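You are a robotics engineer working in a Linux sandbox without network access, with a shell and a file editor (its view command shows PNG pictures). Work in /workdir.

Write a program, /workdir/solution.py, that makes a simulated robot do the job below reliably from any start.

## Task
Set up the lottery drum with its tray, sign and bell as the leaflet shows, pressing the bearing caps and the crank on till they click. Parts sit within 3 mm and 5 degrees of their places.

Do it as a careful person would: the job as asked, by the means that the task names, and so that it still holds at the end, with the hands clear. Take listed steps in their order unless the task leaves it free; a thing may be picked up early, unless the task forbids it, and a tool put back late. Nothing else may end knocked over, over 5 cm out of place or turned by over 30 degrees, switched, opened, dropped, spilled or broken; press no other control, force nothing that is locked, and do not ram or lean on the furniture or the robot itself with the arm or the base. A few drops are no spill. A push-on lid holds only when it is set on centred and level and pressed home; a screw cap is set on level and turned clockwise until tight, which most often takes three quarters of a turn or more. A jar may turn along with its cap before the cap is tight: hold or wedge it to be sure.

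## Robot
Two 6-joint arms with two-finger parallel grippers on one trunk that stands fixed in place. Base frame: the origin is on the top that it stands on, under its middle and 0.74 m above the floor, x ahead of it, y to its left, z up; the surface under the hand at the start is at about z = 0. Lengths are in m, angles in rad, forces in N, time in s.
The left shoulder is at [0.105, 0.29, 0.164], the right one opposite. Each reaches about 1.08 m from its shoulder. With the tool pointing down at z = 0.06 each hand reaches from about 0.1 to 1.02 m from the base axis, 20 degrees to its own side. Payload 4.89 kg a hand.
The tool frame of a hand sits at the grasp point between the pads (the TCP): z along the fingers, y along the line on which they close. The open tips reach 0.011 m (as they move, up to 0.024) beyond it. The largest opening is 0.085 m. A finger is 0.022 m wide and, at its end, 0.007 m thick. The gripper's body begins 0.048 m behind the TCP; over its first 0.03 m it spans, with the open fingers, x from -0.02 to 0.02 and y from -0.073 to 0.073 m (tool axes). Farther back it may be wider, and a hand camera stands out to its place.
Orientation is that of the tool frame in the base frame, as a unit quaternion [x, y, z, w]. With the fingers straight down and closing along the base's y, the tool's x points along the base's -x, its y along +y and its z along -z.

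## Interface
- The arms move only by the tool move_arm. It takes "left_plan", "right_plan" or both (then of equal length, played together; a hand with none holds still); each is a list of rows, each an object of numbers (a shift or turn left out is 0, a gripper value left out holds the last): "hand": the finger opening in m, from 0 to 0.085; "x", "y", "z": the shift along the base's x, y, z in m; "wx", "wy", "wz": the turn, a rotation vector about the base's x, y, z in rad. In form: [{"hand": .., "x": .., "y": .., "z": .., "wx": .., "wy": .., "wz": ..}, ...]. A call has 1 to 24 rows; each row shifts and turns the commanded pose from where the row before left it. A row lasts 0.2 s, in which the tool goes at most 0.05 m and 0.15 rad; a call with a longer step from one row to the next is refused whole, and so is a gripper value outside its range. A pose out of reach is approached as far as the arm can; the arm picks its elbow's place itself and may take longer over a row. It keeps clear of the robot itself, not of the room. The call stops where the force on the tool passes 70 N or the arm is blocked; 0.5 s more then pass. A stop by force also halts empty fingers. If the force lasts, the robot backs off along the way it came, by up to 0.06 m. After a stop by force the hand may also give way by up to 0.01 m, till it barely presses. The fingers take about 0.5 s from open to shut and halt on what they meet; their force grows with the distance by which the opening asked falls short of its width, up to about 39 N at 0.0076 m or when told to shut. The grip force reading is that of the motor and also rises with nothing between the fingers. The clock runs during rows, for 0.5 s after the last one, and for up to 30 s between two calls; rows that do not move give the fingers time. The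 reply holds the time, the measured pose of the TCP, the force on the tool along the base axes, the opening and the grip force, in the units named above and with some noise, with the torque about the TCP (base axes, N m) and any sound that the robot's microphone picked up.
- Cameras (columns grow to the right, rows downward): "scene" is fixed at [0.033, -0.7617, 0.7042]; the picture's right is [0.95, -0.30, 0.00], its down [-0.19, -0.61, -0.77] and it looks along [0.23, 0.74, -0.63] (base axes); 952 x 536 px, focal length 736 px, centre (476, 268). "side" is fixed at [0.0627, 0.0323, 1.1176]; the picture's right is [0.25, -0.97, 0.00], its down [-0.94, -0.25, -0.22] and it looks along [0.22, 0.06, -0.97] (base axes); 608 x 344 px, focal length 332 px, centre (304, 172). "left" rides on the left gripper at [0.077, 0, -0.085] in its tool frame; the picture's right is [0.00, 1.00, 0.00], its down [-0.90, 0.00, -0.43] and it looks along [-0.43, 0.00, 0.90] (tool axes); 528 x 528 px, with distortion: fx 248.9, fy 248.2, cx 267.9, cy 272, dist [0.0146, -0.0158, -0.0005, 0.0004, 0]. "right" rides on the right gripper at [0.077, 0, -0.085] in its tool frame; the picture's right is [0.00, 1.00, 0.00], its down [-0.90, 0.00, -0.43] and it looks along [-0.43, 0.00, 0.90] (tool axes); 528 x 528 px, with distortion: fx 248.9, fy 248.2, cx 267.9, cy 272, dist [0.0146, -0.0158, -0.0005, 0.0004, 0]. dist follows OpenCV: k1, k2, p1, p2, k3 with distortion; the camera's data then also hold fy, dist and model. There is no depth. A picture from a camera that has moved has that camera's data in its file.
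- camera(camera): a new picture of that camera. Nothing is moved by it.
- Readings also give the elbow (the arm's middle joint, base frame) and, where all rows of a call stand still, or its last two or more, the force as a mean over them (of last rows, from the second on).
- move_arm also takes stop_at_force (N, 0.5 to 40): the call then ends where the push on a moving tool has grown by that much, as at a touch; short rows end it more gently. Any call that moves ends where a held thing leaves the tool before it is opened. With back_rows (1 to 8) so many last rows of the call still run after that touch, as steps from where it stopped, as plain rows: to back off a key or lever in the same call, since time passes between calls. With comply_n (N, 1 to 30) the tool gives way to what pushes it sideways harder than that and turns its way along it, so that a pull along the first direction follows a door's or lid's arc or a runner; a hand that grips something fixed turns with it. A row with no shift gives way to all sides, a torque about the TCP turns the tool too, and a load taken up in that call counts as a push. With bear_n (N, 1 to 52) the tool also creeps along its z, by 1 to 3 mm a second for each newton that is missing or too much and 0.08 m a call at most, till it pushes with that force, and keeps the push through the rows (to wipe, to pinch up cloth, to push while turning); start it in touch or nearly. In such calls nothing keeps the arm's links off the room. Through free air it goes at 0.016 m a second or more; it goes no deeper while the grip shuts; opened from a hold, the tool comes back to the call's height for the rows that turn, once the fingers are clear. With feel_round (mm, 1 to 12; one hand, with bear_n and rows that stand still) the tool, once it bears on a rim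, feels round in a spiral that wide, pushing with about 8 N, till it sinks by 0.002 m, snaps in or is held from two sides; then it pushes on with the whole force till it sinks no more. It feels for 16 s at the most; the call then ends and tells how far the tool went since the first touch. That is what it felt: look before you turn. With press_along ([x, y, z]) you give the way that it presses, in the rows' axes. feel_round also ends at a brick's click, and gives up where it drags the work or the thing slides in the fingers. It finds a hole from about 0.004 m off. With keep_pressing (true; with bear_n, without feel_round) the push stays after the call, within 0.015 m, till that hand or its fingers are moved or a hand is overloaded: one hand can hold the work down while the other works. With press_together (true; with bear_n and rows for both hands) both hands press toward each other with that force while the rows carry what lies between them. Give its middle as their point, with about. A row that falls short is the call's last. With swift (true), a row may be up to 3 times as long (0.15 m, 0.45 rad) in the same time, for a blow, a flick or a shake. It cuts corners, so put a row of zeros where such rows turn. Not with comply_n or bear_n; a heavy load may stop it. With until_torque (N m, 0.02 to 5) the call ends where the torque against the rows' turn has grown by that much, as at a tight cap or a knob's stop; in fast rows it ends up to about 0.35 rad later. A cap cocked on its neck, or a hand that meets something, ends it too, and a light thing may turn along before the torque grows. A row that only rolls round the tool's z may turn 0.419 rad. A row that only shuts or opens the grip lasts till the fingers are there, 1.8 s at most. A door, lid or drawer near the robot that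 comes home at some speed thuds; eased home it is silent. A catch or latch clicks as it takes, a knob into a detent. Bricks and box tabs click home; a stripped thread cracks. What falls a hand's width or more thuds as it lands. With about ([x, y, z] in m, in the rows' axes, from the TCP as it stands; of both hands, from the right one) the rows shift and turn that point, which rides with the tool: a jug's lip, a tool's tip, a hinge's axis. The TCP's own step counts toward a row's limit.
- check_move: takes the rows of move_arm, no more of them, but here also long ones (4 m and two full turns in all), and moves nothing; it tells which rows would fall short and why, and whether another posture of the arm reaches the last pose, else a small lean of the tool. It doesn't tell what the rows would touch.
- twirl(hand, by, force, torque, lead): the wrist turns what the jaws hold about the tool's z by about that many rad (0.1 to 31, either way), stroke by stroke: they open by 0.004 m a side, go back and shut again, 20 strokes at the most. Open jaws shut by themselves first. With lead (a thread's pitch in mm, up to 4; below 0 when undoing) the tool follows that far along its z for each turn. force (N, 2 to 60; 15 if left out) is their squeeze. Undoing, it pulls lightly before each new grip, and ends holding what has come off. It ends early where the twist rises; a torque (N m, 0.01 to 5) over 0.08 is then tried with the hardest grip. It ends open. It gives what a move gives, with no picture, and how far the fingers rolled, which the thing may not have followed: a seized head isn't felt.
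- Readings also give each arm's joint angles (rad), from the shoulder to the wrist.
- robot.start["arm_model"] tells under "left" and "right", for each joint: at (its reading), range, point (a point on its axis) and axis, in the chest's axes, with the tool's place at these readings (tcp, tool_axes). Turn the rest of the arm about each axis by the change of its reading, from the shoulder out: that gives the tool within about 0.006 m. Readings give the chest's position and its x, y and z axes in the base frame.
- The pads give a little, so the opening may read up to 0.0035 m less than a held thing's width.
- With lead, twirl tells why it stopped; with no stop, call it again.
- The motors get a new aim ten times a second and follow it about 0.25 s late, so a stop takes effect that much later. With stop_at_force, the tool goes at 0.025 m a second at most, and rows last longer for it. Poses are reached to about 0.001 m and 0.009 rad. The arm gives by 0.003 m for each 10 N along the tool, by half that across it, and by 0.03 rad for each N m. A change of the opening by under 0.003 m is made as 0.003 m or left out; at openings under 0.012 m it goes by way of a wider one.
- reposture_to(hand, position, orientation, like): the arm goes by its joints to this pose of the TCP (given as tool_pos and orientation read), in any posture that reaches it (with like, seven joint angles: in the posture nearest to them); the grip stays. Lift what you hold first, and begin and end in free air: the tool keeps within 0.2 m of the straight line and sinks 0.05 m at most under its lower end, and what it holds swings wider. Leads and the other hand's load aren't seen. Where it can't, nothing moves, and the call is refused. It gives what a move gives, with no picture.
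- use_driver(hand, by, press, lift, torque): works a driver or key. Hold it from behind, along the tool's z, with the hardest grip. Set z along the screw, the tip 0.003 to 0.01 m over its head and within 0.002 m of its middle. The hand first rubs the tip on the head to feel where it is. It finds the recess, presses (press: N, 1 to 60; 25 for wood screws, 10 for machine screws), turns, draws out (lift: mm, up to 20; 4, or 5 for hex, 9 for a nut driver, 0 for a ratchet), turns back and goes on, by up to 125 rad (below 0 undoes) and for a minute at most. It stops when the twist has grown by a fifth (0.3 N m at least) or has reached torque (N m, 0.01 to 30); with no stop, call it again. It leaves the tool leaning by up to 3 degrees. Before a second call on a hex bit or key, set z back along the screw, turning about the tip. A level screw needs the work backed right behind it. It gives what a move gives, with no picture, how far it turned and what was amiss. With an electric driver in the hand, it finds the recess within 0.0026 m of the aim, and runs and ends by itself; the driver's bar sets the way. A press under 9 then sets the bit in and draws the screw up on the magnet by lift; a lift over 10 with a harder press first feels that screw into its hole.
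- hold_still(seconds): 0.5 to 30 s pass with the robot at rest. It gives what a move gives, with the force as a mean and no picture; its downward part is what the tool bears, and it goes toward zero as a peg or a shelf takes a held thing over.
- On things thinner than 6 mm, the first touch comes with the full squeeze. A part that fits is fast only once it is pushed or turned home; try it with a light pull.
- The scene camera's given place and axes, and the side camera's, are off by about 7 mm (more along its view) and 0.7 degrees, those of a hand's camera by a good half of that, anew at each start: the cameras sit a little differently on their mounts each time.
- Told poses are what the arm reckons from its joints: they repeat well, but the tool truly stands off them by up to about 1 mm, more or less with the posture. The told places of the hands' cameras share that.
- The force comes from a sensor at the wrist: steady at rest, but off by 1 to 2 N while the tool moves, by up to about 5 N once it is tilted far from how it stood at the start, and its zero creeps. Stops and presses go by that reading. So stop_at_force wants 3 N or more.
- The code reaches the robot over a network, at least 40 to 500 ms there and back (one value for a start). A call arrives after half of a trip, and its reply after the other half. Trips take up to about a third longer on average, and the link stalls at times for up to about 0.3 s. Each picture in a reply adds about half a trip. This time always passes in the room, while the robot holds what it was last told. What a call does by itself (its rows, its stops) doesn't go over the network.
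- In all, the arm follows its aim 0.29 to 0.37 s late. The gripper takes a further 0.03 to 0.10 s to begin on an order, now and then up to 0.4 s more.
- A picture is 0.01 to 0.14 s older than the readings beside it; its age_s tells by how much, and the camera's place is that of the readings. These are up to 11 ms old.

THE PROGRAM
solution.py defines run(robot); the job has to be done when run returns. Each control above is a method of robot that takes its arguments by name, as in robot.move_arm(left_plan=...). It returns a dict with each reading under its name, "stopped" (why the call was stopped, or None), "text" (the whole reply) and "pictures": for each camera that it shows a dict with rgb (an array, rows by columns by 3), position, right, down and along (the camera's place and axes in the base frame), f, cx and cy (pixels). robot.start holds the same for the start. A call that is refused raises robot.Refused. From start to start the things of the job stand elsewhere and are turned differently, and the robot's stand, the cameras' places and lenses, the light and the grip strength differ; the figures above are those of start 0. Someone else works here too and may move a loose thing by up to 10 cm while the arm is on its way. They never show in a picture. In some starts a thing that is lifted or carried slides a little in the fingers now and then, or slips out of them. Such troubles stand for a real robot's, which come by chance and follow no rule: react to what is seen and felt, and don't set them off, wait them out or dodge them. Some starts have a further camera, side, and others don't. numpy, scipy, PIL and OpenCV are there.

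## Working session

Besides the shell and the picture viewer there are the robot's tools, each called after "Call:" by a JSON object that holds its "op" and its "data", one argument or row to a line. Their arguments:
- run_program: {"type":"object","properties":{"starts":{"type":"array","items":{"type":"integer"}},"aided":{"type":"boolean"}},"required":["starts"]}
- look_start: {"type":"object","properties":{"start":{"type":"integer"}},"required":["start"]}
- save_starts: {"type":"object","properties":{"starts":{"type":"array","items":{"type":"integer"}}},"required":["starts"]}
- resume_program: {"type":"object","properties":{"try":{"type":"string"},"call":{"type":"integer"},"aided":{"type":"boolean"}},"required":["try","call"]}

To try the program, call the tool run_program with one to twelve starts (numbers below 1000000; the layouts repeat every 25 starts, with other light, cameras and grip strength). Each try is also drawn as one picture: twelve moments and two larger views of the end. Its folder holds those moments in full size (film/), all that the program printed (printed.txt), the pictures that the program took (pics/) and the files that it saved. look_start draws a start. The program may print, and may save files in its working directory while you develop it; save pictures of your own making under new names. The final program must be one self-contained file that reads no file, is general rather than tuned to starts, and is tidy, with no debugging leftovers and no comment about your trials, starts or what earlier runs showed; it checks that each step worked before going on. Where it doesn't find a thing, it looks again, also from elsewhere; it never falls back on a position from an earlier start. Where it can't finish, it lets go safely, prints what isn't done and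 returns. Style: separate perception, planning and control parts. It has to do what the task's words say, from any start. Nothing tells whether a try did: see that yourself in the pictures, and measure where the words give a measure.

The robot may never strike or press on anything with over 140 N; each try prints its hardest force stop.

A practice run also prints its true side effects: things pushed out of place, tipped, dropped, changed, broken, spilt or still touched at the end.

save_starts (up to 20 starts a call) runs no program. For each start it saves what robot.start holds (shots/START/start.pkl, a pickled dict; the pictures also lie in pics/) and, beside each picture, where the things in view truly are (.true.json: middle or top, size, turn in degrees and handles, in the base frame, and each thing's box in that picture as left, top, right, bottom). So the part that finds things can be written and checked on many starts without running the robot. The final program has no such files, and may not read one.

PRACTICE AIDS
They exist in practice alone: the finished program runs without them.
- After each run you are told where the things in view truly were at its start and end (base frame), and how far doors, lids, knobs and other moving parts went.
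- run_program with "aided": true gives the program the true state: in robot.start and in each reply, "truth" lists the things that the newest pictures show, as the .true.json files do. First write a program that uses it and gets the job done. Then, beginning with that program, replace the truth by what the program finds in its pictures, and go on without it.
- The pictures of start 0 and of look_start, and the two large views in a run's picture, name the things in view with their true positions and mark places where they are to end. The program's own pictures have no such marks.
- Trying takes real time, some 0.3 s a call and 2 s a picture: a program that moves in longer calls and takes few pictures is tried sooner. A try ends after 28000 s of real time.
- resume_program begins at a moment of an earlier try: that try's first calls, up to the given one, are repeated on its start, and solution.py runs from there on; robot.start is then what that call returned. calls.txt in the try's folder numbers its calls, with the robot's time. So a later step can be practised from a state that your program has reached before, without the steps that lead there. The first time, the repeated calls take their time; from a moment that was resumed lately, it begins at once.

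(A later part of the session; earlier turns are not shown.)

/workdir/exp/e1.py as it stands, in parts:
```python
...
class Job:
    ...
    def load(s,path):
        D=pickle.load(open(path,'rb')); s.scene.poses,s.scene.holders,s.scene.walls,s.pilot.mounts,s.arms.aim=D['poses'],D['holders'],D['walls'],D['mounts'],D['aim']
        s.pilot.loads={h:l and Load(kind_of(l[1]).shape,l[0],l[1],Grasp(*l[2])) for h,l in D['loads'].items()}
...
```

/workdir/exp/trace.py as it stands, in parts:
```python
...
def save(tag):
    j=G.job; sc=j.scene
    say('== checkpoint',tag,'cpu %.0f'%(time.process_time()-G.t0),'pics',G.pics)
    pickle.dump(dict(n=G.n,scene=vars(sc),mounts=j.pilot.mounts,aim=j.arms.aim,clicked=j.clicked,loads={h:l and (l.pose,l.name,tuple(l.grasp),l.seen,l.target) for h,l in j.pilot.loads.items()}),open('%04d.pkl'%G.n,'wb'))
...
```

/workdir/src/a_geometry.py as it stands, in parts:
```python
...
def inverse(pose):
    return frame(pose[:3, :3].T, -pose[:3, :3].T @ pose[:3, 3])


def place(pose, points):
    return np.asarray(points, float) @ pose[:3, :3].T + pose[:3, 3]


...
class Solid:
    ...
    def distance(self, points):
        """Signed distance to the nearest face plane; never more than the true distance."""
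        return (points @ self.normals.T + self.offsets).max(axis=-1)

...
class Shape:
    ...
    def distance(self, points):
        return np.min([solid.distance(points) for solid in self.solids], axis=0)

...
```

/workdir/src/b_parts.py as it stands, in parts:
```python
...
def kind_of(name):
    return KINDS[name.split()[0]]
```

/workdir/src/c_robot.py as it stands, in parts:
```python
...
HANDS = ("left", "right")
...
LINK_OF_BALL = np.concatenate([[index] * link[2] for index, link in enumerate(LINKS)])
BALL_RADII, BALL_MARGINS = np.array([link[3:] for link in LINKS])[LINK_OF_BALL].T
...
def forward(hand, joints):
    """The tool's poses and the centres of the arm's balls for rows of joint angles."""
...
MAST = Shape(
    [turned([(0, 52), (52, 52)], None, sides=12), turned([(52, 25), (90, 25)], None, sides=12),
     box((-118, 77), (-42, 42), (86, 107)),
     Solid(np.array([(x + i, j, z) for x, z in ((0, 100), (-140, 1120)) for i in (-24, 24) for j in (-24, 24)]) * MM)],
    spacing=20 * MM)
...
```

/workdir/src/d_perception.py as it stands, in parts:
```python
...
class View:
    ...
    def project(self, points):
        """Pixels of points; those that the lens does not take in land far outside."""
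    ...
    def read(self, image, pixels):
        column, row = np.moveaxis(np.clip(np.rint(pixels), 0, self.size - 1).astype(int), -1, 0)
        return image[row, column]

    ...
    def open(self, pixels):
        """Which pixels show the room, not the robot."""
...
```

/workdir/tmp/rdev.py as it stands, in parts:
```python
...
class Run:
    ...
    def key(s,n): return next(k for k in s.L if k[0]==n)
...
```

```bash
cd /workdir && cut -c1-230 runs/018_start0/printed.txt | grep -v "looked at" | sed -n 1,125p;  cut -c1-230 runs/018_start1/printed.txt | grep -v "looked at" | sed -n 1,140p
```

```text
  12   14s find base 0.500
  12   14s    search base 7 0.57[ 0.41  0.01 -0.  ] -82deg 0.21[ 0.41  0.   -0.  ] 96deg 0.18[ 0.42 -0.   -0.  ] 6deg 0.13[0.4 0.  0. ] -166deg
  23   36s   mount right [ 1.7 -0.6 -7.9 -0.2  0.2  0. ]
  37   64s   mount left [ 0.2 -1.9 -1.2  0.3 -0.   0. ]
  37   64s find rack 0.620
  37   64s    search rack 13 0.75[ 0.43  0.29 -0.  ] 29deg 0.75[ 0.43  0.29 -0.  ] 29deg 0.29[ 0.4  -0.49 -0.  ] 2deg 0.26[ 0.43 -0.49 -0.  ] 44deg
  37   64s find drum 0.620
  37   64s    search drum 13 0.70[ 0.45 -0.2   0.07] -88deg 0.70[ 0.45 -0.2   0.07] -88deg 0.25[ 0.45 -0.21  0.07] -62deg 0.20[ 0.43 -0.48  0.07] 43deg
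  37   64s find tray 0.620
  37   64s    search tray 13 0.76[ 0.19 -0.05 -0.  ] 2deg 0.76[ 0.19 -0.05 -0.  ] 2deg 0.45[ 0.2  -0.04 -0.  ] 92deg 0.34[ 0.19 -0.06 -0.  ] 26deg
  37   64s find bell 0.620
  37   64s    search bell 13 0.72[ 0.35 -0.35  0.  ] -102deg 0.72[ 0.35 -0.35  0.  ] 59deg 0.70[ 0.35 -0.35  0.  ] 20deg
  37   64s find crank 0.620
  37   64s    search crank 13 0.76[ 0.32 -0.2   0.01] -60deg 0.39[ 0.29 -0.2   0.01] -36deg 0.29[ 0.34 -0.22  0.01] -92deg 0.18[0.27 0.33 0.01] 133deg
  37   64s find cap 1 0.720
  37   64s    search cap 1 13 0.81[0.27 0.34 0.  ] 53deg 0.81[0.27 0.34 0.  ] 53deg 0.75[ 0.18  0.06 -0.  ] 87deg 0.42[0.18 0.06 0.  ] 109deg
  37   64s find cap 2 0.720
  37   64s    search cap 2 13 0.75[ 0.18  0.06 -0.  ] 87deg 0.42[0.18 0.06 0.  ] 109deg 0.40[0.18 0.06 0.  ] 46deg 0.21[ 0.47 -0.15 -0.  ] 161deg
  37   64s == checkpoint before post 1 cpu 39 pics 11
  37   64s pick post 1 left w12/23 slant 0 cost 0.42
  43  108s    measured post 1 [ 0.3  0.5 -0.  -0.  -0.   0.3] [0.88 1.  ]
  49  118s    between fingers 0.85 [ 0.4  0.  -0.2 -0.  -0.3  0. ]
  51  120s    between fingers 0.75 [ 3.8  0.  -2.9 -0.  -1.8  0. ]
  52  123s seat left [0.44 0.06 0.02] 8deg
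  58  135s    in hand 0.77/0.75 bias [ 3.8  0.  -2.9 -0.  -1.8  0. ] diff [ 1.8  0.  -0.8 -0.  -0.9  0. ] px 0.46 taken [0. 0. 0. 0. 0. 0.] w 12.1
  58  135s    truth-model in tool [0.7 0.2 0.3] tilt 0
  58  135s    measured base [-0.5 -0.1  0.   0.   0.   0. ] [0.79 0.96]
  58  135s    truth base [ 0.7  0.5 16. ] yaw -0.1 tilt 0 [0.0, 0.031]
  63  146s     > {'stop_at_force': 4.5} stopped: stopped in row 16 (left hand): force [0.1 0.4 1.1]
  63  146s    in seat [ 0.6 -0.8  0.3  0.1 -0.1  0.2] force [-0.1  0.6  1.2]
  66  150s   shows post 1 0.94 1.0
  66  150s   truth post [-277.5   61.2   74. ] yaw 110.9 tilt 0 [0.008, 0.14]
  66  150s   truth post [-38.8  35.4  72. ] yaw 89.9 tilt 0 [0.006, 0.138]
  66  150s == checkpoint before post 2 cpu 41 pics 18
  66  150s pick post 2 left w12/32 slant 0 cost 0.09
  71  157s    measured post 2 [ 0.3  0.3 -0.  -0.  -0.   0.3] [0.94 1.  ]
  77  166s    between fingers 0.82 [ 0.2  0.  -0.4 -0.   0.   0. ]
  79  168s    between fingers 0.73 [ 3.4  0.  -2.9 -0.  -1.4  0. ]
  80  171s seat left [ 0.45 -0.02  0.02] 8deg
  86  184s    in hand 0.80/0.73 bias [ 3.4  0.  -2.9 -0.  -1.4  0. ] diff [ 1.5  0.  -1.7 -0.  -0.7  0. ] px 0.31 taken [ 0.  0. -0.  0.  0.  0.] w 12.1
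  86  184s    truth-model in tool [ 0.2  0.4 -0.1] tilt 1
  86  184s    measured base [ 0.2  0.3 -0.   0.   0.   0. ] [0.79 0.9 ]
  86  184s    truth base [ 0.6  0.2 16. ] yaw -0.1 tilt 0 [0.0, 0.031]
  91  195s     > {'stop_at_force': 4.5} stopped: stopped in row 17 (left hand): force [-0.1  0.1  0.9]
  91  195s    in seat [ 0.2 -0.1  0.3 -0.2 -0.   0.1] force [-0.4  0.2  1.2]
  94  199s   shows post 2 0.96 1.0
  94  199s   truth post [38.7 34.2 72. ] yaw 89.9 tilt 0 [0.006, 0.138]
  94  199s   truth post [-38.9  35.1  72. ] yaw 89.9 tilt 0 [0.006, 0.138]
  94  199s == checkpoint before tray cpu 43 pics 25
  94  199s pick tray right w50/70 slant 0 cost 0.54
 102  217s    measured tray [ 1.  -0.1 -0.   0.  -0.   0.3] [0.82 1.  ]
 107  225s    between fingers 0.76 [-0.  -0.  -0.4  0.   0.1 -0. ]
 109  228s    between fingers 0.69 [ 0.8 -0.  -1.1  0.   0.1 -0. ]
 110  231s seat right [0.34 0.   0.02] -82deg
 116  244s    in hand 0.68/0.69 bias [ 0.8 -0.  -1.1  0.   0.1 -0. ] diff [-0.7  0.  -0.2 -0.  -0.1  0. ] px 0.71 taken [-0.7  0.  -0.2 -0.  -0.1  0. ] w 50.0
 116  244s    truth-model in tool [ 1.5  0.2 -0.1] tilt 0
 116  244s    measured base [ 0.8 -0.1  0.   0.   0.  -0.2] [0.65 0.77]
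 116  244s    truth base [-0.3  0.3 16. ] yaw 0.1 tilt 0 [0.0, 0.031]
 121  253s     > {'stop_at_force': 4.5} stopped: stopped in row 7 (right hand): force [0.5 0.4 1. ]
 122  255s     > {'stop_at_force': 8} stopped: stopped in row 5 (right hand): force [0.9 0.2 0.6]
 122  255s     stuck at [-0.5  0.6  4.5]
 123  267s     > {'bear_n': 10, 'feel_round': 4} stopped: stopped in row 2 (right hand): it sank and bears again, or is held from two sides; the commanded pose is now the measured one | the right tool went since the first touch: [
 123  267s    in seat [-1.1 -2.4  1.8 -0.3  0.9  1. ] force [-0.2 -0.2  0.8]
 126  271s   shows tray 0.76 1.0
 126  271s   truth tray [ -2.8 -76.1  30. ] yaw 1.1 tilt 4 [0.017, 0.042]
 126  271s == checkpoint before drum cpu 44 pics 32
 126  271s pick drum right w54/74 slant 0 cost 0.13
 131  280s    measured drum [-0.4  1.1 -0.  -0.   0.   0.1] [0.78 1.  ]
 137  289s    between fingers 0.73 [-0.   0.  -0.8 -0.   0.   0. ]
 139  292s    between fingers 0.70 [ 0.1  0.  -0.7 -0.  -0.2  0. ]
 140  295s seat right [0.44 0.02 0.12] -82deg
 145  302s    in hand 0.84/0.70 bias [ 0.1  0.  -0.7 -0.  -0.2  0. ] diff [-0.5  0.   0.5 -0.   0.2  0. ] px 0.22 taken [0. 0. 0. 0. 0. 0.] w 54.0
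 145  302s    truth-model in tool [-0.  -0.1  0.6] tilt 90
 145  302s    measured base [-0.2 -2.6  0.  -0.  -0.   0.8] [0.67 0.57]
 145  302s    truth base [ 0.7  0.8 16. ] yaw 0.3 tilt 0 [0.0, 0.031]
 150  317s     > {'stop_at_force': 4.5} stopped: stopped in row 24 (right hand): force [ 0.8  0.4 -2.1]
 150  317s    in seat [-0.3  0.1  0.3 -0.2 -0.1  0. ] force [-0.5  0.5  1.1]
 153  321s   shows drum 0.72 1.0
 153  321s   truth drum [  8.9  35.  117. ] yaw -89.7 tilt 90 [0.047, 0.187]
 153  321s == checkpoint before cap 1 cpu 46 pics 39
 153  321s pick cap 1 left w37/57 slant 15 cost 1.59
 161  337s    measured cap 1 [-0.1 -0.3  0.  -0.  -0.   0. ] [0.88 1.  ]
 167  346s    between fingers 0.55 [ 0.4  0.  -0.6 -0.  -0.5  0. ]
 169  348s    between fingers 0.62 [ 0.2  0.   0.1 -0.  -1.9  0. ]
 170  351s seat left [0.43 0.05 0.13] -171deg
 176  363s    in hand 0.39/0.62 bias [ 0.2  0.   0.1 -0.  -1.9  0. ] diff [ 2.2  0.  -1.6 -0.  -1.7  0. ] px 0.64 taken [ -0.    0.    3.6   0.  -15.6  -0. ] w 36.7
 176  363s    truth-model in tool [ 5.1  0.1 -3.9] tilt 0
 176  363s    measured base [ 0.3  0.2  0.  -0.  -0.   0.2] [0.71 0.46]
 176  363s    truth base [ 0.3  0.6 16. ] yaw 0.1 tilt 0 [0.0, 0.031]
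 181  374s     > {'stop_at_force': 4.5} stopped: stopped in row 9 (left hand): force [ 0.2  0.4 -1.1]
 182  376s     > {'stop_at_force': 8} stopped: stopped in row 6 (left hand): force [ 0.3 -0.1 -1. ]
 182  376s     stuck at [0.4 0.2 6.2]
 183  394s     > {'bear_n': 10, 'feel_round': 4} the left tool went since the first touch: [-0.0025, 0.0009, 0.0003] [4.4 0.8 5.9]
 187  400s   ! _slide_in: it did not go into its seat
 187  400s  ! seat: it did not go into its seat
cap 1: it did not go into its seat.
 188  401s seat left [0.43 0.05 0.13] -171deg
 192  407s    > {'stop_at_force': 8} stopped: stopped in row 10 (left hand): force [ 0.5 -0.1 -0.5]
 193  409s  ! seat: the left hand was stopped on its way down
cap 1: the left hand was stopped on its way down.
 194  410s seat left [0.43 0.05 0.13] -171deg
 198  415s    > {'stop_at_force': 8} stopped: stopped in row 10 (left hand): force [ 0.   0.2 -0.4]
 199  417s  ! seat: the left hand was stopped on its way down
cap 1: the left hand was stopped on its way down.
 200  418s seat left [0.43 0.05 0.13] -171deg
 204  423s    > {'stop_at_force': 8} stopped: stopped in row 10 (left hand): force [ 0.1 -0.1 -0.7]
 205  425s  ! seat: the left hand was stopped on its way down
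cap 1: the left hand was stopped on its way down.
 206  426s seat left [0.43 0.05 0.13] -171deg
 210  431s    > {'stop_at_force': 8} stopped: stopped in row 10 (left hand): force [ 0.5  0.4 -0.5]
 211  433s  ! seat: the left hand was stopped on its way down
cap 1: the left hand was stopped on its way down.
 212  434s seat left [0.43 0.05 0.13] -171deg
 216  439s    > {'stop_at_force': 8} stopped: stopped in row 10 (left hand): force [-0.2  0.   0. ]
 217  441s  ! seat: the left hand was stopped on its way down
cap 1: the left hand was stopped on its way down.
 218  442s seat left [0.43 0.05 0.13] -171deg
 222  447s    > {'stop_at_force': 8} stopped: stopped in row 10 (left hand): force [ 0.   0.1 -0.6]
 223  449s  ! seat: the left hand was stopped on its way down
cap 1: the left hand was stopped on its way down.
 224  450s seat left [0.43 0.05 0.13] -171deg
 228  455s    > {'stop_at_force': 8} stopped: stopped in row 10 (left hand): force [0.2 0.1 0. ]
 229  457s  ! seat: the left hand was stopped on its way down
cap 1: the left hand was stopped on its way down.
Stopped: gave up on the cap 1.
  14   15s find base 0.500
  14   15s    search base 7 0.69[ 0.34 -0.02 -0.  ] 87deg 0.28[ 0.34 -0.02 -0.  ] -93deg 0.17[ 0.34 -0.01 -0.  ] 166deg 0.13[ 0.34 -0.01  0.  ] 13deg
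  25   33s   mount right [ 1.2 -0.  -2.2 -0.1  0.2  0.1]
  39   56s   mount left [-0.5  4.   4.3 -0.4  0.2  0.2]
  39   56s find rack 0.620
  39   56s    search rack 13 0.69[ 0.21  0.21 -0.  ] 9deg 0.69[ 0.21  0.21 -0.  ] 9deg 0.30[ 0.39 -0.51  0.  ] -165deg 0.30[ 0.39 -0.5  -0.  ] 13deg
  39   56s find drum 0.620
  39   56s    search drum 13 0.70[ 0.42 -0.24  0.07] -91deg 0.70[ 0.42 -0.24  0.07] -91deg 0.26[ 0.4  -0.5   0.07] -163deg 0.24[ 0.42 -0.23  0.07] -63deg
  39   56s find tray 0.620
  39   56s    search tray 13 0.74[ 0.13 -0.02 -0.  ] -73deg 0.37[ 0.13 -0.02 -0.  ] 135deg 0.37[ 0.13 -0.03 -0.  ] 74deg 0.33[ 0.13 -0.02 -0.  ] 47deg
  39   56s find bell 0.620
  39   56s    search bell 13 0.69[ 0.48 -0.37 -0.  ] -1deg 0.68[ 0.48 -0.37 -0.  ] -125deg
  39   56s find crank 0.620
  39   56s    search crank 13 0.75[ 0.29 -0.22  0.01] -73deg 0.35[ 0.26 -0.21  0.01] -42deg
  39   56s find cap 1 0.720
  39   56s    search cap 1 13 0.60[ 0.36 -0.51  0.  ] 11deg 0.48[ 0.36 -0.5   0.  ] -140deg 0.46[ 0.35 -0.5   0.  ] 167deg 0.27[ 0.41 -0.19 -0.  ] -1deg
  39   56s  _closer cap 1 [ 0.36 -0.51  0.  ] 11deg
  50  108s     search cap 1 2 0.58[ 0.35 -0.51  0.  ] 12deg 0.48[ 0.36 -0.51  0.  ] 17deg 0.31[ 0.36 -0.51  0.  ] 76deg 0.31[ 0.35 -0.5   0.  ] 108deg
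  50  108s    closer 0.58 [ 0.35 -0.51  0.  ] 12deg
  50  108s find cap 2 0.720
  50  108s    search cap 2 15 0.48[ 0.44 -0.49  0.  ] 12deg 0.44[ 0.44 -0.48  0.  ] 10deg 0.36[ 0.44 -0.48 -0.  ] 121deg 0.27[ 0.41 -0.19 -0.  ] -1deg
  50  108s  _closer cap 2 [ 0.44 -0.49  0.  ] 12deg
  58  129s     search cap 2 2 0.63[ 0.44 -0.49  0.  ] -169deg 0.47[ 0.44 -0.49 -0.  ] -7deg 0.43[ 0.44 -0.49 -0.  ] 168deg 0.36[ 0.43 -0.49 -0.  ] 111deg
  58  129s    closer 0.63 [ 0.44 -0.49  0.  ] -169deg
  58  129s == checkpoint before post 1 cpu 49 pics 15
  58  129s pick post 1 right w12/23 slant 0 cost 0.66
  64  141s    measured post 1 [ 0.8 -0.5 -0.   0.  -0.   0.6] [0.9 1. ]
  70  149s    between fingers 0.83 [-0.3  0.  -0.  -0.  -0.   0. ]
  72  150s    between fingers 0.77 [-0.3  0.  -0.1 -0.  -0.   0. ]
  73  153s seat right [ 0.3  -0.05  0.02] -3deg
  76  156s    shows cap 2 0.32 1.0
  76  156s    search cap 2 1 0.51[ 0.44 -0.47  0.01] 11deg 0.49[ 0.45 -0.49  0.01] -171deg 0.38[ 0.48 -0.43 -0.  ] 9deg 0.34[ 0.31 -0.46 -0.  ] 43deg
  79  166s    in hand 0.66/0.77 bias [-0.3  0.  -0.1 -0.  -0.   0. ] diff [ 2.6  0.  -0.7 -0.  -0.3  0. ] px 1.40 taken [-0.  0.  0.  0.  0.  0.] w 12.2
  79  166s    truth-model in tool [ 0.4  0.4 12.8] tilt 0
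  79  166s    measured base [-0.  -0.5 -0.  -0.  -0.   0.2] [0.8  0.96]
  79  166s    truth base [-0.8  0.  16. ] yaw -0.4 tilt 0 [0.0, 0.031]
  84  173s     > {'stop_at_force': 4.5} stopped: stopped in row 9 (right hand): force [-0.5 -0.8  0.3]
  85  175s     > {'stop_at_force': 8} stopped: stopped in row 5 (right hand): force [-0.3 -0.5  0.1]
  85  175s     stuck at [-0.9 -0.  12.6]
  86  192s     > {'bear_n': 10, 'feel_round': 4} the right tool went since the first touch: [0.0009, -0.0021, -0.001] [-2.3  2.3  7.8]
  89  196s   ! _slide_in: it did not go into its seat
  89  196s  ! seat: it did not go into its seat
post 1: it did not go into its seat.
  90  197s seat right [ 0.3  -0.05  0.02] -3deg
  93  199s    shows cap 2 0.39 1.0
  96  208s    in hand 0.71/0.77 bias [-0.3  0.  -0.1 -0.  -0.   0. ] diff [ 2.5  0.  -2.7 -0.  -3.2  0. ] px 1.65 taken [-0.  0.  0.  0.  0.  0.] w 12.2
  96  208s    truth-model in tool [ 1.6  0.  11.7] tilt 1
  96  208s    measured base [ 0.1  0.1  0.   0.  -0.   0. ] [0.77 0.96]
  96  208s    truth base [-0.9 -0.1 16. ] yaw -0.4 tilt 0 [0.0, 0.031]
 101  215s     > {'stop_at_force': 4.5} stopped: stopped in row 9 (right hand): force [ 2.1 -0.5 -0.1]
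 102  217s     > {'stop_at_force': 8} stopped: stopped in row 5 (right hand): force [ 1.5 -0.9 -0.3]
 102  217s     stuck at [ 1.1  0.2 11.5]
 103  234s     > {'bear_n': 10, 'feel_round': 4} the right tool went since the first touch: [0.0038, 0.0014, -0.0012] [-7.4 -3.   8.1]
 108  241s   ! _slide_in: it did not go into its seat
 108  241s  ! seat: it did not go into its seat
post 1: it did not go into its seat.
 109  242s seat right [ 0.3  -0.05  0.02] -3deg
 112  244s    shows cap 2 0.36 1.0
 115  252s    in hand 0.79/0.77 bias [-0.3  0.  -0.1 -0.  -0.   0. ] diff [-1.  -0.   3.1  0.   0.9 -0. ] px 1.24 taken [-0.  0.  0.  0.  0.  0.] w 12.2
 115  252s    truth-model in tool [ 0.6 -0.6  9.5] tilt 1
 115  252s    measured base [ 1.5 -0.4  0.   0.  -0.   0.4] [0.77 0.96]
 115  252s    truth base [-0.4  0.4 16. ] yaw 0.1 tilt 0 [0.0, 0.031]
 116  254s     > {'stop_at_force': 5} stopped: stopped in row 5 (right hand): force [-0.6 -0.8 -1.3]
 117  255s   ! _slide_in: it met something on the way to its seat
 117  255s  ! seat: it met something on the way to its seat
post 1: it met something on the way to its seat.
 118  256s seat right [ 0.3  -0.05  0.02] -2deg
 121  258s    shows cap 2 0.36 1.0
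 124  267s    in hand 0.77/0.77 bias [-0.3  0.  -0.1 -0.  -0.   0. ] diff [-0.9  0.   2.8 -0.   0.8  0. ] px 1.12 taken [-0.  0.  0.  0.  0.  0.] w 12.2
 124  267s    truth-model in tool [-0.  -0.   9.4] tilt 1
 124  267s    measured base [-0.2 -0.1  0.   0.  -0.  -0. ] [0.76 0.96]
 124  267s    truth base [-0.3  0.4 16. ] yaw 0.2 tilt 0 [0.0, 0.031]
 125  269s     > {'stop_at_force': 5} stopped: stopped in row 5 (right hand): force [-0.2  0.  -0.9]
 126  270s   ! _slide_in: it met something on the way to its seat
 126  270s  ! seat: it met something on the way to its seat
post 1: it met something on the way to its seat.
 127  271s seat right [ 0.3  -0.05  0.02] -2deg
 130  273s    shows cap 2 0.34 1.0
 130  273s    search cap 2 1 0.49[ 0.44 -0.48 -0.  ] 11deg 0.40[ 0.48 -0.43 -0.  ] 3deg 0.40[ 0.48 -0.42  0.01] 7deg 0.39[ 0.32 -0.46  0.02] 29deg
 133  283s    in hand 0.80/0.77 bias [-0.3  0.  -0.1 -0.  -0.   0. ] diff [-1.4  0.   3.5 -0.   1.1  0. ] px 1.30 taken [-0.  0.  0.  0.  0.  0.] w 12.2
 133  283s    truth-model in tool [0.  0.2 9.6] tilt 1
 133  283s    measured base [-0.   0.1  0.   0.  -0.  -0. ] [0.75 0.96]
 133  283s    truth base [-0.2  0.3 16. ] yaw 0.2 tilt 0 [0.0, 0.031]
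 138  291s     > {'stop_at_force': 4.5} stopped: stopped in row 11 (right hand): force [-0.4  0.   0. ]
 139  292s     > {'stop_at_force': 8} stopped: stopped in row 5 (right hand): force [-0.2 -0.3  0.3]
 139  292s     stuck at [-0.3 -0.2 10. ]
 140  310s     > {'bear_n': 10, 'feel_round': 4} the right tool went since the first touch: [0.0009, -0.0026, -0.0014] [2.6 2.8 4.7]
 145  316s   ! _slide_in: it did not go into its seat
 145  316s  ! seat: it did not go into its seat
post 1: it did not go into its seat.
 146  317s seat right [ 0.3  -0.05  0.02] -2deg
 149  319s    shows cap 2 0.37 1.0
 152  328s    in hand 0.61/0.77 bias [-0.3  0.  -0.1 -0.  -0.   0. ] diff [ 1.4  0.  -1.  -0.   2.   0. ] px 1.95 taken [ 4.7  0.   8.4 -0.  -1.4  0. ] w 12.2
 152  328s    truth-model in tool [-1.2 -0.3 -0.2] tilt 1
 152  328s    measured base [-0.4  0.4  0.  -0.  -0.   0.1] [0.77 0.96]
 152  328s    truth base [-0.9 -0.1 16. ] yaw 0.0 tilt 0 [0.0, 0.031]
 157  337s     > {'stop_at_force': 4.5} stopped: stopped in row 16 (right hand): force [ 0.3 -0.8  0.2]
 157  337s    in seat [ 0.7 -0.4  0.9  0.2 -0.1  0.2] force [ 0.5 -0.4  1.3]
 160  340s   shows post 1 0.96 1.0
 160  340s   truth post [222.3 139.8  74. ] yaw -79.0 tilt 0 [0.008, 0.14]
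 160  340s   truth post [-40.1  35.5  72. ] yaw -90.0 tilt 0 [0.006, 0.138]
 160  340s == checkpoint before post 2 cpu 59 pics 32
 160  340s pick post 2 right w12/32 slant 0 cost 0.66
 164  352s    shows rack 0.38 0.81
 166  355s    measured post 2 [-0.1 -1.2 -0.   0.   0.   0.5] [0.93 1.  ]
 172  362s    between fingers 0.80 [-0.8  0.   0.5 -0.   0.1  0. ]
 174  364s    between fingers 0.70 [ 2.3  0.  -2.1 -0.  -1.1  0. ]
 175  366s seat right [0.3  0.03 0.02] -2deg
 181  378s    in hand 0.81/0.70 bias [ 2.3  0.  -2.1 -0.  -1.1  0. ] diff [-2.4  0.   2.2 -0.   1.3  0. ] px 0.47 taken [0. 0. 0. 0. 0. 0.] w 12.2
 181  378s    truth-model in tool [0.6 0.1 0.2] tilt 0
 181  378s    measured base [-0.7 -0.5 -0.  -0.  -0.  -0.1] [0.79 0.9 ]
 181  378s    truth base [-0.1  0.3 16. ] yaw 0.1 tilt 0 [0.0, 0.031]
 186  385s     > {'stop_at_force': 4.5} stopped: stopped in row 8 (right hand): force [ 0.  -0.8 -0.9]
 187  390s     > {'stop_at_force': 8} stopped: stopped in row 18 (right hand): force [-0.8  0.   0.5]
 187  390s    in seat [-0.1 -0.2  0.1  0.5 -0.   0. ] force [-1.   0.4  1.2]
 190  393s   shows post 2 0.93 1.0
 190  393s   truth post [38.7 34.7 72. ] yaw -89.9 tilt 0 [0.006, 0.138]
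 190  393s   truth post [-39.4  35.9  72. ] yaw -89.9 tilt 0 [0.006, 0.138]
 190  393s == checkpoint before tray cpu 60 pics 39
 190  393s pick tray right w70/85 slant 0 cost 1.05
 197  409s    measured tray [0.1 0.9 0.  0.  0.  0. ] [0.76 0.84]
 203  416s    between fingers 0.71 [-0.1  0.  -0.3 -0.  -0.2  0. ]
 205  418s    between fingers 0.70 [-0.8 -0.   0.3  0.  -0.5 -0. ]
 206  421s seat right [ 0.41 -0.02  0.02] -92deg
 208  423s     > {} stopped: stopped in row 9 (right hand): the held thing left the tool; the commanded pose is now the measured one [ 0.4 -0.4 -0.4]
 208  423s   ! go_over: the right hand did not get there (stopped in row 9 (right hand): the held thing left the tool; the commanded pose is now the measured one)
 208  423s  ! seat: the right hand did not get there (stopped in row 9 (right hand): the held thing left the tool; the commanded pose is now the measured one)
tray: the right hand did not get there (stopped in row 9 (right hand): the held thing left the tool; the commanded pose is now the measured one).
The tray slipped out of the right hand.
 209  424s find tray
 212  426s    search tray 1 0.92[ 0.12 -0.03 -0.  ] -71deg 0.91[ 0.12 -0.03  0.02] 109deg 0.44[ 0.13 -0.02 -0.  ] 131deg 0.44[ 0.13 -0.02  0.02] 130deg
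 212  426s  _closer tray [ 0.12 -0.03 -0.  ] -71deg
 220  439s     search tray 2 0.90[ 0.12 -0.03 -0.  ] -71deg 0.89[ 0.12 -0.03  0.02] -71deg 0.37[ 0.12 -0.03 -0.  ] 132deg 0.39[ 0.12 -0.02  0.02] 129deg
 220  439s    closer 0.90 [ 0.12 -0.03 -0.  ] -71deg
 220  439s pick tray right w70/85 slant 0 cost 1.53
 226  453s    measured tray [-0.4  0.9 -0.   0.   0.   0.1] [0.72 0.7 ]
 232  460s    between fingers 0.77 [-0.3 -0.   0.   0.  -0.1  0. ]
 234  463s    between fingers 0.77 [-0.4  0.   0.7 -0.  -0.6 -0. ]
 235  465s seat right [ 0.41 -0.02  0.02] -92deg
 240  478s    > {'stop_at_force': 8} stopped: stopped in row 6 (right hand): the held thing left the tool; the commanded pose is now the measured one [0.5 0.  0. ]
```

```bash
cd /workdir && sed -n 20,45p runs/018_start3/calls.txt | cut -c1-260; sed -n 188,200p runs/018_start3/calls.txt | cut -c1-260; ls runs/018_start3/film; cat runs/018_start3/pics/000_scene.json; ls runs/018_start3/pics | head; sed -n 140,200p <(grep -v "looked at" runs/018_start1/printed.txt) | cut -c1-200
```

```text
20 31.5 s camera
21 32.1 s check_move
22 36.6 s move_arm
23 37.0 s camera
24 38.0 s check_move
25 43.8 s move_arm
26 46.5 s move_arm
27 46.9 s check_move
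28 51.1 s move_arm
29 51.6 s check_move
30 54.8 s move_arm
31 55.2 s camera
32 55.9 s check_move
33 60.3 s move_arm
34 60.7 s camera
35 61.4 s check_move
36 66.2 s move_arm
37 66.6 s camera
38 89.0 s check_move
39 90.3 s move_arm
40 90.9 s check_move
41 94.5 s move_arm
42 95.0 s check_move
43 99.6 s move_arm
44 103.1 s move_arm
45 103.5 s camera
188 421.7 s move_arm
189 423.7 s move_arm
190 424.1 s camera
191 426.2 s move_arm
192 429.1 s move_arm
193 430.5 s move_arm
194 432.8 s move_arm
195 434.2 s move_arm
196 434.6 s camera
197 437.1 s move_arm
198 437.5 s camera
199 440.4 s move_arm
200 440.9 s check_move
00_0s.png
01_37s.png
02_109s.png
03_172s.png
04_278s.png
05_388s.png
06_633s.png
07_877s.png
08_1085s.png
09_1275s.png
10_1586s.png
11_1852s.png
{"position": [0.2804, -0.6126, 0.7893], "right": [0.9986, -0.052, 0.0], "down": [-0.0417, -0.8019, -0.596], "along": [0.031, 0.5952, -0.803], "f": 655.6, "cx": 476.0, "cy": 268.0, "age_s": 0.043}000_left.json
000_left.png
000_right.json
000_right.png
000_scene.json
000_scene.png
000_side.json
000_side.png
002_left.json
002_left.png
 240  478s    > {'stop_at_force': 8} stopped: stopped in row 6 (right hand): the held thing left the tool; the commanded pose is now the measured one [0.5 0.  0. ]
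 241  481s  ! seat: the right hand was stopped on its way down
tray: the right hand was stopped on its way down.
The tray slipped out of the right hand.
 242  482s find tray
 245  484s    search tray 1 0.98[ 0.4  -0.01  0.02] -93deg 0.97[ 0.4  -0.01  0.04] -93deg 0.47[ 0.38 -0.03  0.06] 71deg 0.39[ 0.41 -0.    0.02] 44deg
 245  484s  _closer tray [ 0.4  -0.01  0.02] -93deg
 253  496s     search tray 2 0.95[ 0.4  -0.01  0.02] -93deg 0.93[ 0.4  -0.01  0.04] 87deg 0.61[0.41 0.   0.04] -3deg 0.49[0.41 0.   0.02] -3deg
 253  496s    closer 0.95 [ 0.4  -0.01  0.02] -93deg
 253  496s pick tray right w50/70 slant 0 cost 0.50
 257  505s    shows rack 0.44 0.43
 257  505s    shows drum 0.53 0.83
 259  511s    measured tray [ 0.9  0.2  0.   0.   0.  -0.2] [0.93 1.  ]
 264  517s    between fingers 0.77 [ 0.2  0.  -1.1 -0.   0.4 -0. ]
 266  519s    between fingers 0.70 [ 0.3  0.  -1.6 -0.   0.7  0. ]
 267  521s seat right [ 0.41 -0.02  0.02] -92deg
 270  523s    shows rack 0.42 0.42
 273  531s    in hand 0.75/0.70 bias [ 0.3  0.  -1.6 -0.   0.7  0. ] diff [ 0.1  0.   0.1 -0.   0.5  0. ] px 0.31 taken [-0.  0.  0.  0.  0.  0.] w 49.9
 273  531s    truth-model in tool [ 0.5 -0.3  0.1] tilt 0
 273  531s    measured base [-0.8 -0.2 -0.  -0.  -0.   0.1] [0.49 0.76]
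 273  531s    truth base [ 0.7  0.6 16. ] yaw -0.0 tilt 0 [0.0, 0.031]
 278  539s     > {'stop_at_force': 4.5} stopped: stopped in row 7 (right hand): force [ 0.4 -0.3  0.8]
 279  540s     > {'stop_at_force': 8} stopped: stopped in row 5 (right hand): force [ 0.2 -0.7  0.3]
 279  540s     stuck at [ 0.9 -0.6  5. ]
 280  544s     > {'bear_n': 10, 'feel_round': 4} stopped: stopped in row 2 (right hand): it sank and bears again, or is held from two sides; the commanded pose is now the measured one | the right tool
 280  544s    in seat [ 0.3 -1.3 -0.2  0.1 -0.1 -0.3] force [ 0.3 -0.1  1.2]
 283  547s   shows tray 0.93 1.0
 283  547s   truth tray [  0.2 -72.5  27. ] yaw 180.0 tilt 0 [0.017, 0.037]
 283  547s == checkpoint before drum cpu 72 pics 61
 283  547s pick drum right w54/74 slant 0 cost 0.27
 288  556s    measured drum [ 0.5  0.3 -0.  -0.  -0.  -0.2] [0.75 1.  ]
 294  564s    between fingers 0.80 [-0.7 -0.   0.2 -0.   0.  -0. ]
 296  566s    between fingers 0.64 [-0.2  0.   0.   0.   0.1  0. ]
 297  568s seat right [ 0.3  -0.02  0.12] 88deg
 303  580s    in hand 0.43/0.64 bias [-0.2  0.   0.   0.   0.1  0. ] diff [-0.9 -0.   1.9 -0.   0.7 -0. ] px 0.94 taken [-0.1  0.   7.2 -0.  -0.1  0. ] w 54.1
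 303  580s    truth-model in tool [0.4 0.3 0.5] tilt 90
 303  580s    measured base [ 1.5 -0.1  0.   0.  -0.  -0.1] [0.7  0.55]
 303  580s    truth base [-0.8  0.6 16. ] yaw 0.1 tilt 0 [0.0, 0.031]
 308  593s     > {'stop_at_force': 4.5} stopped: stopped in row 24 (right hand): force [ 0.2 -0.3 -2.8]
 308  593s    in seat [ 0.4 -0.1  0.4 -0.3 -0.   0. ] force [-0.3 -0.3 -0.2]
 311  596s   shows drum 0.89 1.0
 311  596s   truth drum [  9.  35. 117.] yaw -98.9 tilt 90 [0.048, 0.186]
 311  596s == checkpoint before cap 1 cpu 75 pics 68
 311  596s   plan_carry None 0.9s
 311  596s   plan_carry None 1.0s
 311  596s   plan_carry None 1.2s
 311  596s   plan_carry None 1.1s
 311  596s   plan_carry None 1.1s
 311  596s   plan_relay None 4.4s
cap 1: no hand can take it to its place.
 311  596s find cap 1
 314  606s    search cap 1 1 0.78[ 0.36 -0.51  0.02] 12deg 0.76[ 0.35 -0.49  0.01] 12deg 0.62[ 0.46 -0.57  0.  ] -168deg 0.65[ 0.37 -0.59  0.02] -170deg
 314  606s  _closer cap 1 [ 0.36 -0.51  0.02] 12deg
 322  622s     search cap 1 2 0.58[ 0.36 -0.49  0.01] 9deg 0.52[ 0.35 -0.5   0.02] 6deg 0.40[ 0.36 -0.5   0.  ] 40deg 0.45[ 0.35 -0.5   0.01] 32deg
 322  622s    closer 0.58 [ 0.36 -0.49  0.01] 9deg
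 322  622s   plan_carry None 0.2s
 322  622s   plan_carry None 1.2s
 322  622s   plan_carry None 1.2s
 322  622s   plan_carry None 1.3s
 322  622s   plan_carry None 1.3s
 322  622s   plan_relay None 5.0s
```

View /workdir/runs/018_start3/pics/000_scene.png

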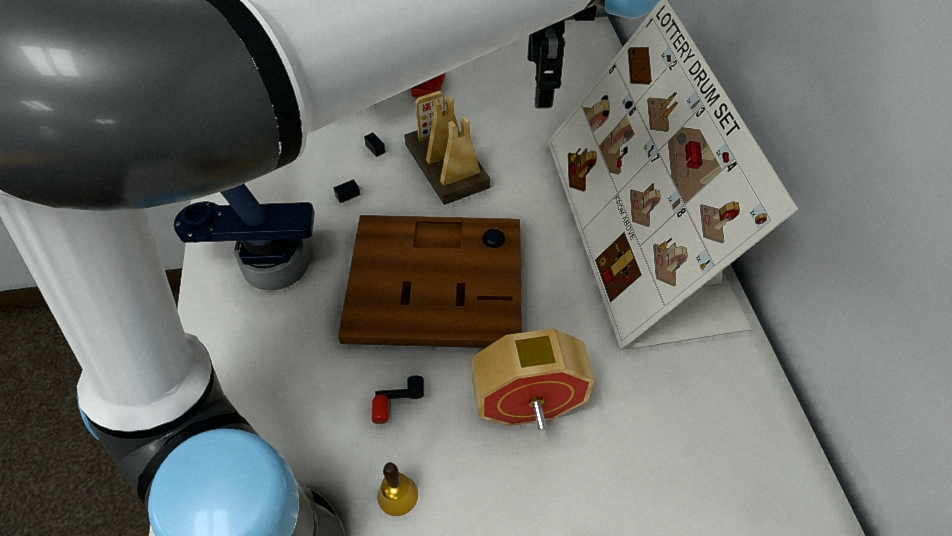

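```bash
cd /workdir && cat > tmp/t31.py <<'EOF'
exec(open('/workdir/tmp/rdev.py').read())
R=Run(18,3)
for n in (23,31,37,190,196):
    l=R.L[R.key(n)]; r=l['read']
    for h in HANDS:
        q=np.delete(r[h+'_joint angles'],2); T,B=forward(h,q); d=MAST.distance(B[0])-BALL_RADII
        print(n,h,q,'tool',T[0][:3,3],'elbow',r[h+'_elbow'],'mast room %.3f link %d'%(d.min(),LINK_OF_BALL[d.argmin()]),B[0][d.argmin()])
print(l['poses']['leaflet'])
import pickle
for s in range(0,12):
    try: st=pickle.load(open(f'/workdir/shots/{s}/start.pkl','rb'))
    except: continue
    print(s,{k:np.round(v['position'],2) for k,v in st['pictures'].items() if k in('scene','side')},st['chest position'])
EOF
python tmp/t31.py; cat exp/lib.py | head -40; cat exp/r1.py exp/r2.py
```

```text
23 left [-0.58 -0.51  1.67  1.16  1.57 -0.57] tool [0.34 0.44 0.45] elbow [-0.1112, 0.3009, 0.5341] mast room 0.101 link 4 [-0.04  0.19  0.53]
23 right [ 0.78 -0.21  1.96  1.75  1.57 -1.9 ] tool [ 0.25 -0.05  0.27] elbow [-0.009, -0.4791, 0.579] mast room 0.156 link 6 [ 0.18 -0.12  0.51]
31 left [0.87 0.03 1.74 1.78 1.57 1.9 ] tool [ 0.28 -0.05  0.27] elbow [0.0621, 0.4061, 0.5889] mast room 0.188 link 5 [0.2  0.24 0.55]
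31 right [-0.75 -0.25  1.44  1.19  1.57 -0.12] tool [ 0.41 -0.57  0.48] elbow [-0.0121, -0.3429, 0.5762] mast room 0.157 link 4 [ 0.08 -0.25  0.58]
37 left [ 0.87  0.03  1.74  1.77  1.57 -1.9 ] tool [ 0.28 -0.05  0.27] elbow [0.0621, 0.407, 0.5891] mast room 0.188 link 5 [0.2  0.24 0.55]
37 right [-0.75 -0.25  1.44  1.19  1.57 -0.12] tool [ 0.41 -0.57  0.48] elbow [-0.0121, -0.3429, 0.5762] mast room 0.157 link 4 [ 0.08 -0.25  0.58]
190 left [0.   0.   1.05 1.05 1.57 0.  ] tool [0.5  0.29 0.54] elbow [0.06, 0.4129, 0.5889] mast room 0.166 link 2 [0.06 0.28 0.16]
190 right [ 1.12  0.2   2.14  2.49  1.36 -0.92] tool [0.11 0.11 0.09] elbow [0.0899, -0.3421, 0.5808] mast room 0.051 link 6 [ 0.1  -0.03  0.31]
196 left [0.   0.   1.05 1.05 1.57 0.  ] tool [0.5  0.29 0.54] elbow [0.06, 0.4129, 0.5889] mast room 0.166 link 2 [0.06 0.28 0.16]
196 right [ 1.15  0.34  2.15  2.66  1.37 -0.9 ] tool [0.1  0.13 0.03] elbow [0.1122, -0.2858, 0.5639] mast room 0.037 link 6 [ 0.09 -0.02  0.25]
[[ 0.99 -0.11 -0.    0.57]
 [ 0.11  0.99 -0.    0.05]
 [ 0.    0.    1.   -0.  ]
 [ 0.    0.    0.    1.  ]]
0 {'scene': array([ 0.03, -0.76,  0.7 ]), 'side': array([0.06, 0.03, 1.12])} [-0.0002, -0.0001, 0.1639]
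1 {'scene': array([ 0.42, -0.66,  0.87]), 'side': array([ 0.05, -0.01,  1.11])} [-0.0002, -0.0001, 0.1638]
2 {'scene': array([ 0.2 , -0.68,  0.75]), 'side': array([ 0.15, -0.06,  1.11])} [0.0001, 0.0, 0.1641]
3 {'scene': array([ 0.28, -0.61,  0.79]), 'side': array([-0.05,  0.01,  1.03])} [0.0001, -0.0002, 0.1641]
4 {'scene': array([ 0.28, -0.76,  0.8 ]), 'side': array([0.04, 0.06, 1.13])} [-0.0002, 0.0, 0.164]
5 {'scene': array([-0.09,  0.02,  0.84]), 'side': array([0.61, 0.53, 1.04])} [0.0, 0.0001, 0.164]
6 {'scene': array([-0.01, -0.69,  0.68]), 'side': array([-0.03,  0.15,  1.05])} [-0.0, -0.0001, 0.164]
7 {'scene': array([-0.1 ,  0.  ,  0.83]), 'side': array([ 0.34, -0.14,  1.13])} [-0.0, -0.0, 0.1641]
8 {'scene': array([ 0.37, -0.61,  0.75]), 'side': array([0.03, 0.06, 1.09])} [-0.0, -0.0001, 0.164]
9 {'scene': array([ 0.1 , -0.74,  0.73]), 'side': array([ 0.06, -0.21,  1.07])} [0.0, -0.0002, 0.1641]
10 {'scene': array([ 0.1 , -0.75,  0.66]), 'side': array([ 0.04, -0.02,  1.09])} [-0.0, 0.0002, 0.1641]
11 {'scene': array([ 0.07, -0.7 ,  0.66]), 'side': array([ 0.14, -0.08,  1.11])} [0.0001, -0.0, 0.1639]

import pickle
np.set_printoptions(precision=2,suppress=True,linewidth=170)
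NAMES={'lottery drum base':'base','drum post':'post','prize sign':'sign','post rack':'rack','ball tray':'tray','bearing cap':'cap','hand bell':'bell','lottery drum':'drum','drum crank':'crank','lottery drum leaflet':'leaflet'}
def six(D): return np.r_[D[:3,3]*1000,Rotation.from_matrix(D[:3,:3]).as_rotvec()/DEG]
class Spy:
    """wraps the robot: counts calls, keeps truth"""
    def __init__(s,robot):
        s.r=robot; s.start=robot.start; s.Refused=robot.Refused; s.n=0; s.truth={}; s.last=[]; s.note(robot.start); s.loud=False
    def note(s,r):
        if r.get('truth'):
            s.last=[t for t in r['truth'] if isinstance(t,dict) and 'centre' in t]
            for t in s.last:
                if t['name'] in NAMES: s.truth[(t['name'],tuple(np.round(t['centre'],2)))]=t
    def __getattr__(s,k):
        f=getattr(s.r,k)
        def g(**kw):
            r=f(**kw); s.n+=1; s.note(r)
            if k=='move_arm' and (s.loud or r['stopped'] or r.get('heard')):
                print('   [%d]'%s.n,{a:b for a,b in kw.items() if 'plan' not in a},brief(r))
            return r
        return g
KNOWN={'text','pictures','truth','clock','chest position','chest axes'}|{h+'_'+k for h in HANDS for k in('tool_pos','orientation','wrist_force','moment','width','gripper_force','joint angles','elbow')}
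def from_truth(spy,scene):
    count={}
    T=[(NAMES[t['name']],true_pose(t)[1]) for t in spy.truth.values()]
    R=[p for n,p in T if n=='rack'][0]; S=[p for n,p in T if n=='sign'][0]
    if (inverse(R)@S)[1,3]<0: R=R@HALF_TURN
    scene.add('rack',R)
    for n,p in RACK_PLACES.items(): scene.add(n,R@p,'rack')
    for n,p in T:
        if n=='cap': count[n]=count.get(n,0)+1; scene.add('cap %d'%count[n],p)
        elif n not in('rack','post','sign'): scene.add(n,p)
    L=scene.poses['leaflet']
    scene.walls=[np.r_[-L[:3,0],L[:3,0]@L[:3,3]+0.09],np.r_[-L[:3,1],L[:3,1]@L[:3,3]+0.55]]
def show_truth(spy,scene,*kinds):
    B=inverse(scene.poses['base'])
    for t in spy.last:
        if NAMES.get(t['name']) in kinds: print('      truth',t['name'],place(B,t['centre'])*1000,'yaw',round(wrap(t['yaw']*DEG-heading(scene.poses['base']))/DEG,1),'tilt',t['tilt'],t['foot_top_z'],{k:v for k,v in t.items() if k not in('name','centre','size','yaw','tilt','foot_top_z','box')})
def true_pose(t):
def run(robot):
    j=Job(robot); j.calibrate(); j.save('cal')
    for name in('post 1','post 2','tray','drum'):
        h=j.pick(name); j.put(h); j.release(h); j.save(name)
    h=j.pick('cap 1'); j.hover(h); j.save('cap hover')
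def run(robot):
    j=Job(robot); j.load('/workdir/runs/014_start0/in.pkl'); arms=j.arms; h='right'; g='left'; scene=j.scene; l=j.pilot.loads[h]; B=scene.poses['base']; d=B[:3,0]
    def tr(*k): j.pilot.view(h); show_truth(j.spy,scene,*k)
    arms.play({h:[shift(*0.002*k*d)@arms.aim[h] for k in(1,2,3,4)],g:[shift(*-0.003*k*d)@arms.aim[g] for k in(1,2,3,4)]}); print(arms.force(h),arms.force(g))
    for k in HANDS: arms.aim[k]=arms.pose(k)
    arms.straight(g,shift(*-0.03*d+0.08*Z)@arms.aim[g]); tr('crank','drum'); j.save('clicked')
    arms.set_fingers(h,0.034); tr('crank','drum'); arms.straight(h,shift(z=0.08)@arms.aim[h]); tr('crank','drum'); robot.hold_still(seconds=5); tr('crank','drum')
    j.pilot.loads[h]=None; scene.add('crank',scene.seat('crank'),'base')
    for name in('sign','bell'):
        h=j.pick(name); j.put(h); j.release(h); j.save(name)
    tr('crank','drum'); robot.camera(camera='scene')
```

```bash
cd /workdir && cat > tmp/t31.py <<'EOF'
exec(open('/workdir/tmp/rdev.py').read())
R=Run(18,3)
l=R.L[R.key(196)]; P=l['poses']
for n in (31,196):
    r=R.L[R.key(n)]['read']; q=np.delete(r['right_joint angles'],2); T,B=forward('right',q)
    for name,pose in P.items():
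        d=kind_of(name).shape.distance(place(inverse(pose),B[0]))-BALL_RADII
        if d.min()<0.04: print(n,name,'%.4f'%d.min(),'ball',d.argmin(),'link',LINK_OF_BALL[d.argmin()],B[0][d.argmin()].round(3))
ims=[]
for s in (0,3,5,7):
    st=pickle.load(open(f'/workdir/shots/{s}/start.pkl','rb'))
    for cam in ('scene','side'):
        v=V0(st['pictures'][cam]); im=v.rgb.copy()
        for h in HANDS:
            T,B=forward(h,np.delete(st[h+'_joint angles'],2))
            for b,rad in zip(B[0],BALL_RADII):
                q=place(inverse(v.pose),b)
                if q[2]>0.15: cv2.circle(im,tuple(np.rint(v.project(b)).astype(int)),int(rad*v.f[0]/q[2]),(0,255,0),1)
        for p in MAST.edge_points:
            if place(inverse(v.pose),p)[2]>0.1: cv2.circle(im,tuple(np.rint(v.project(p)).astype(int)),1,(255,255,0),-1)
        ims.append(cv2.resize(im,(952,536)))
save('tmp/o.png',ims,2)
EOF
python tmp/t31.py
```

```text
31 bell 0.0140 ball 7 link 2 [ 0.15 -0.32  0.16]
196 bell 0.0382 ball 0 link 0 [ 0.06 -0.42  0.  ]
196 drum 0.0150 ball 31 link 6 [ 0.17 -0.05  0.25]
```

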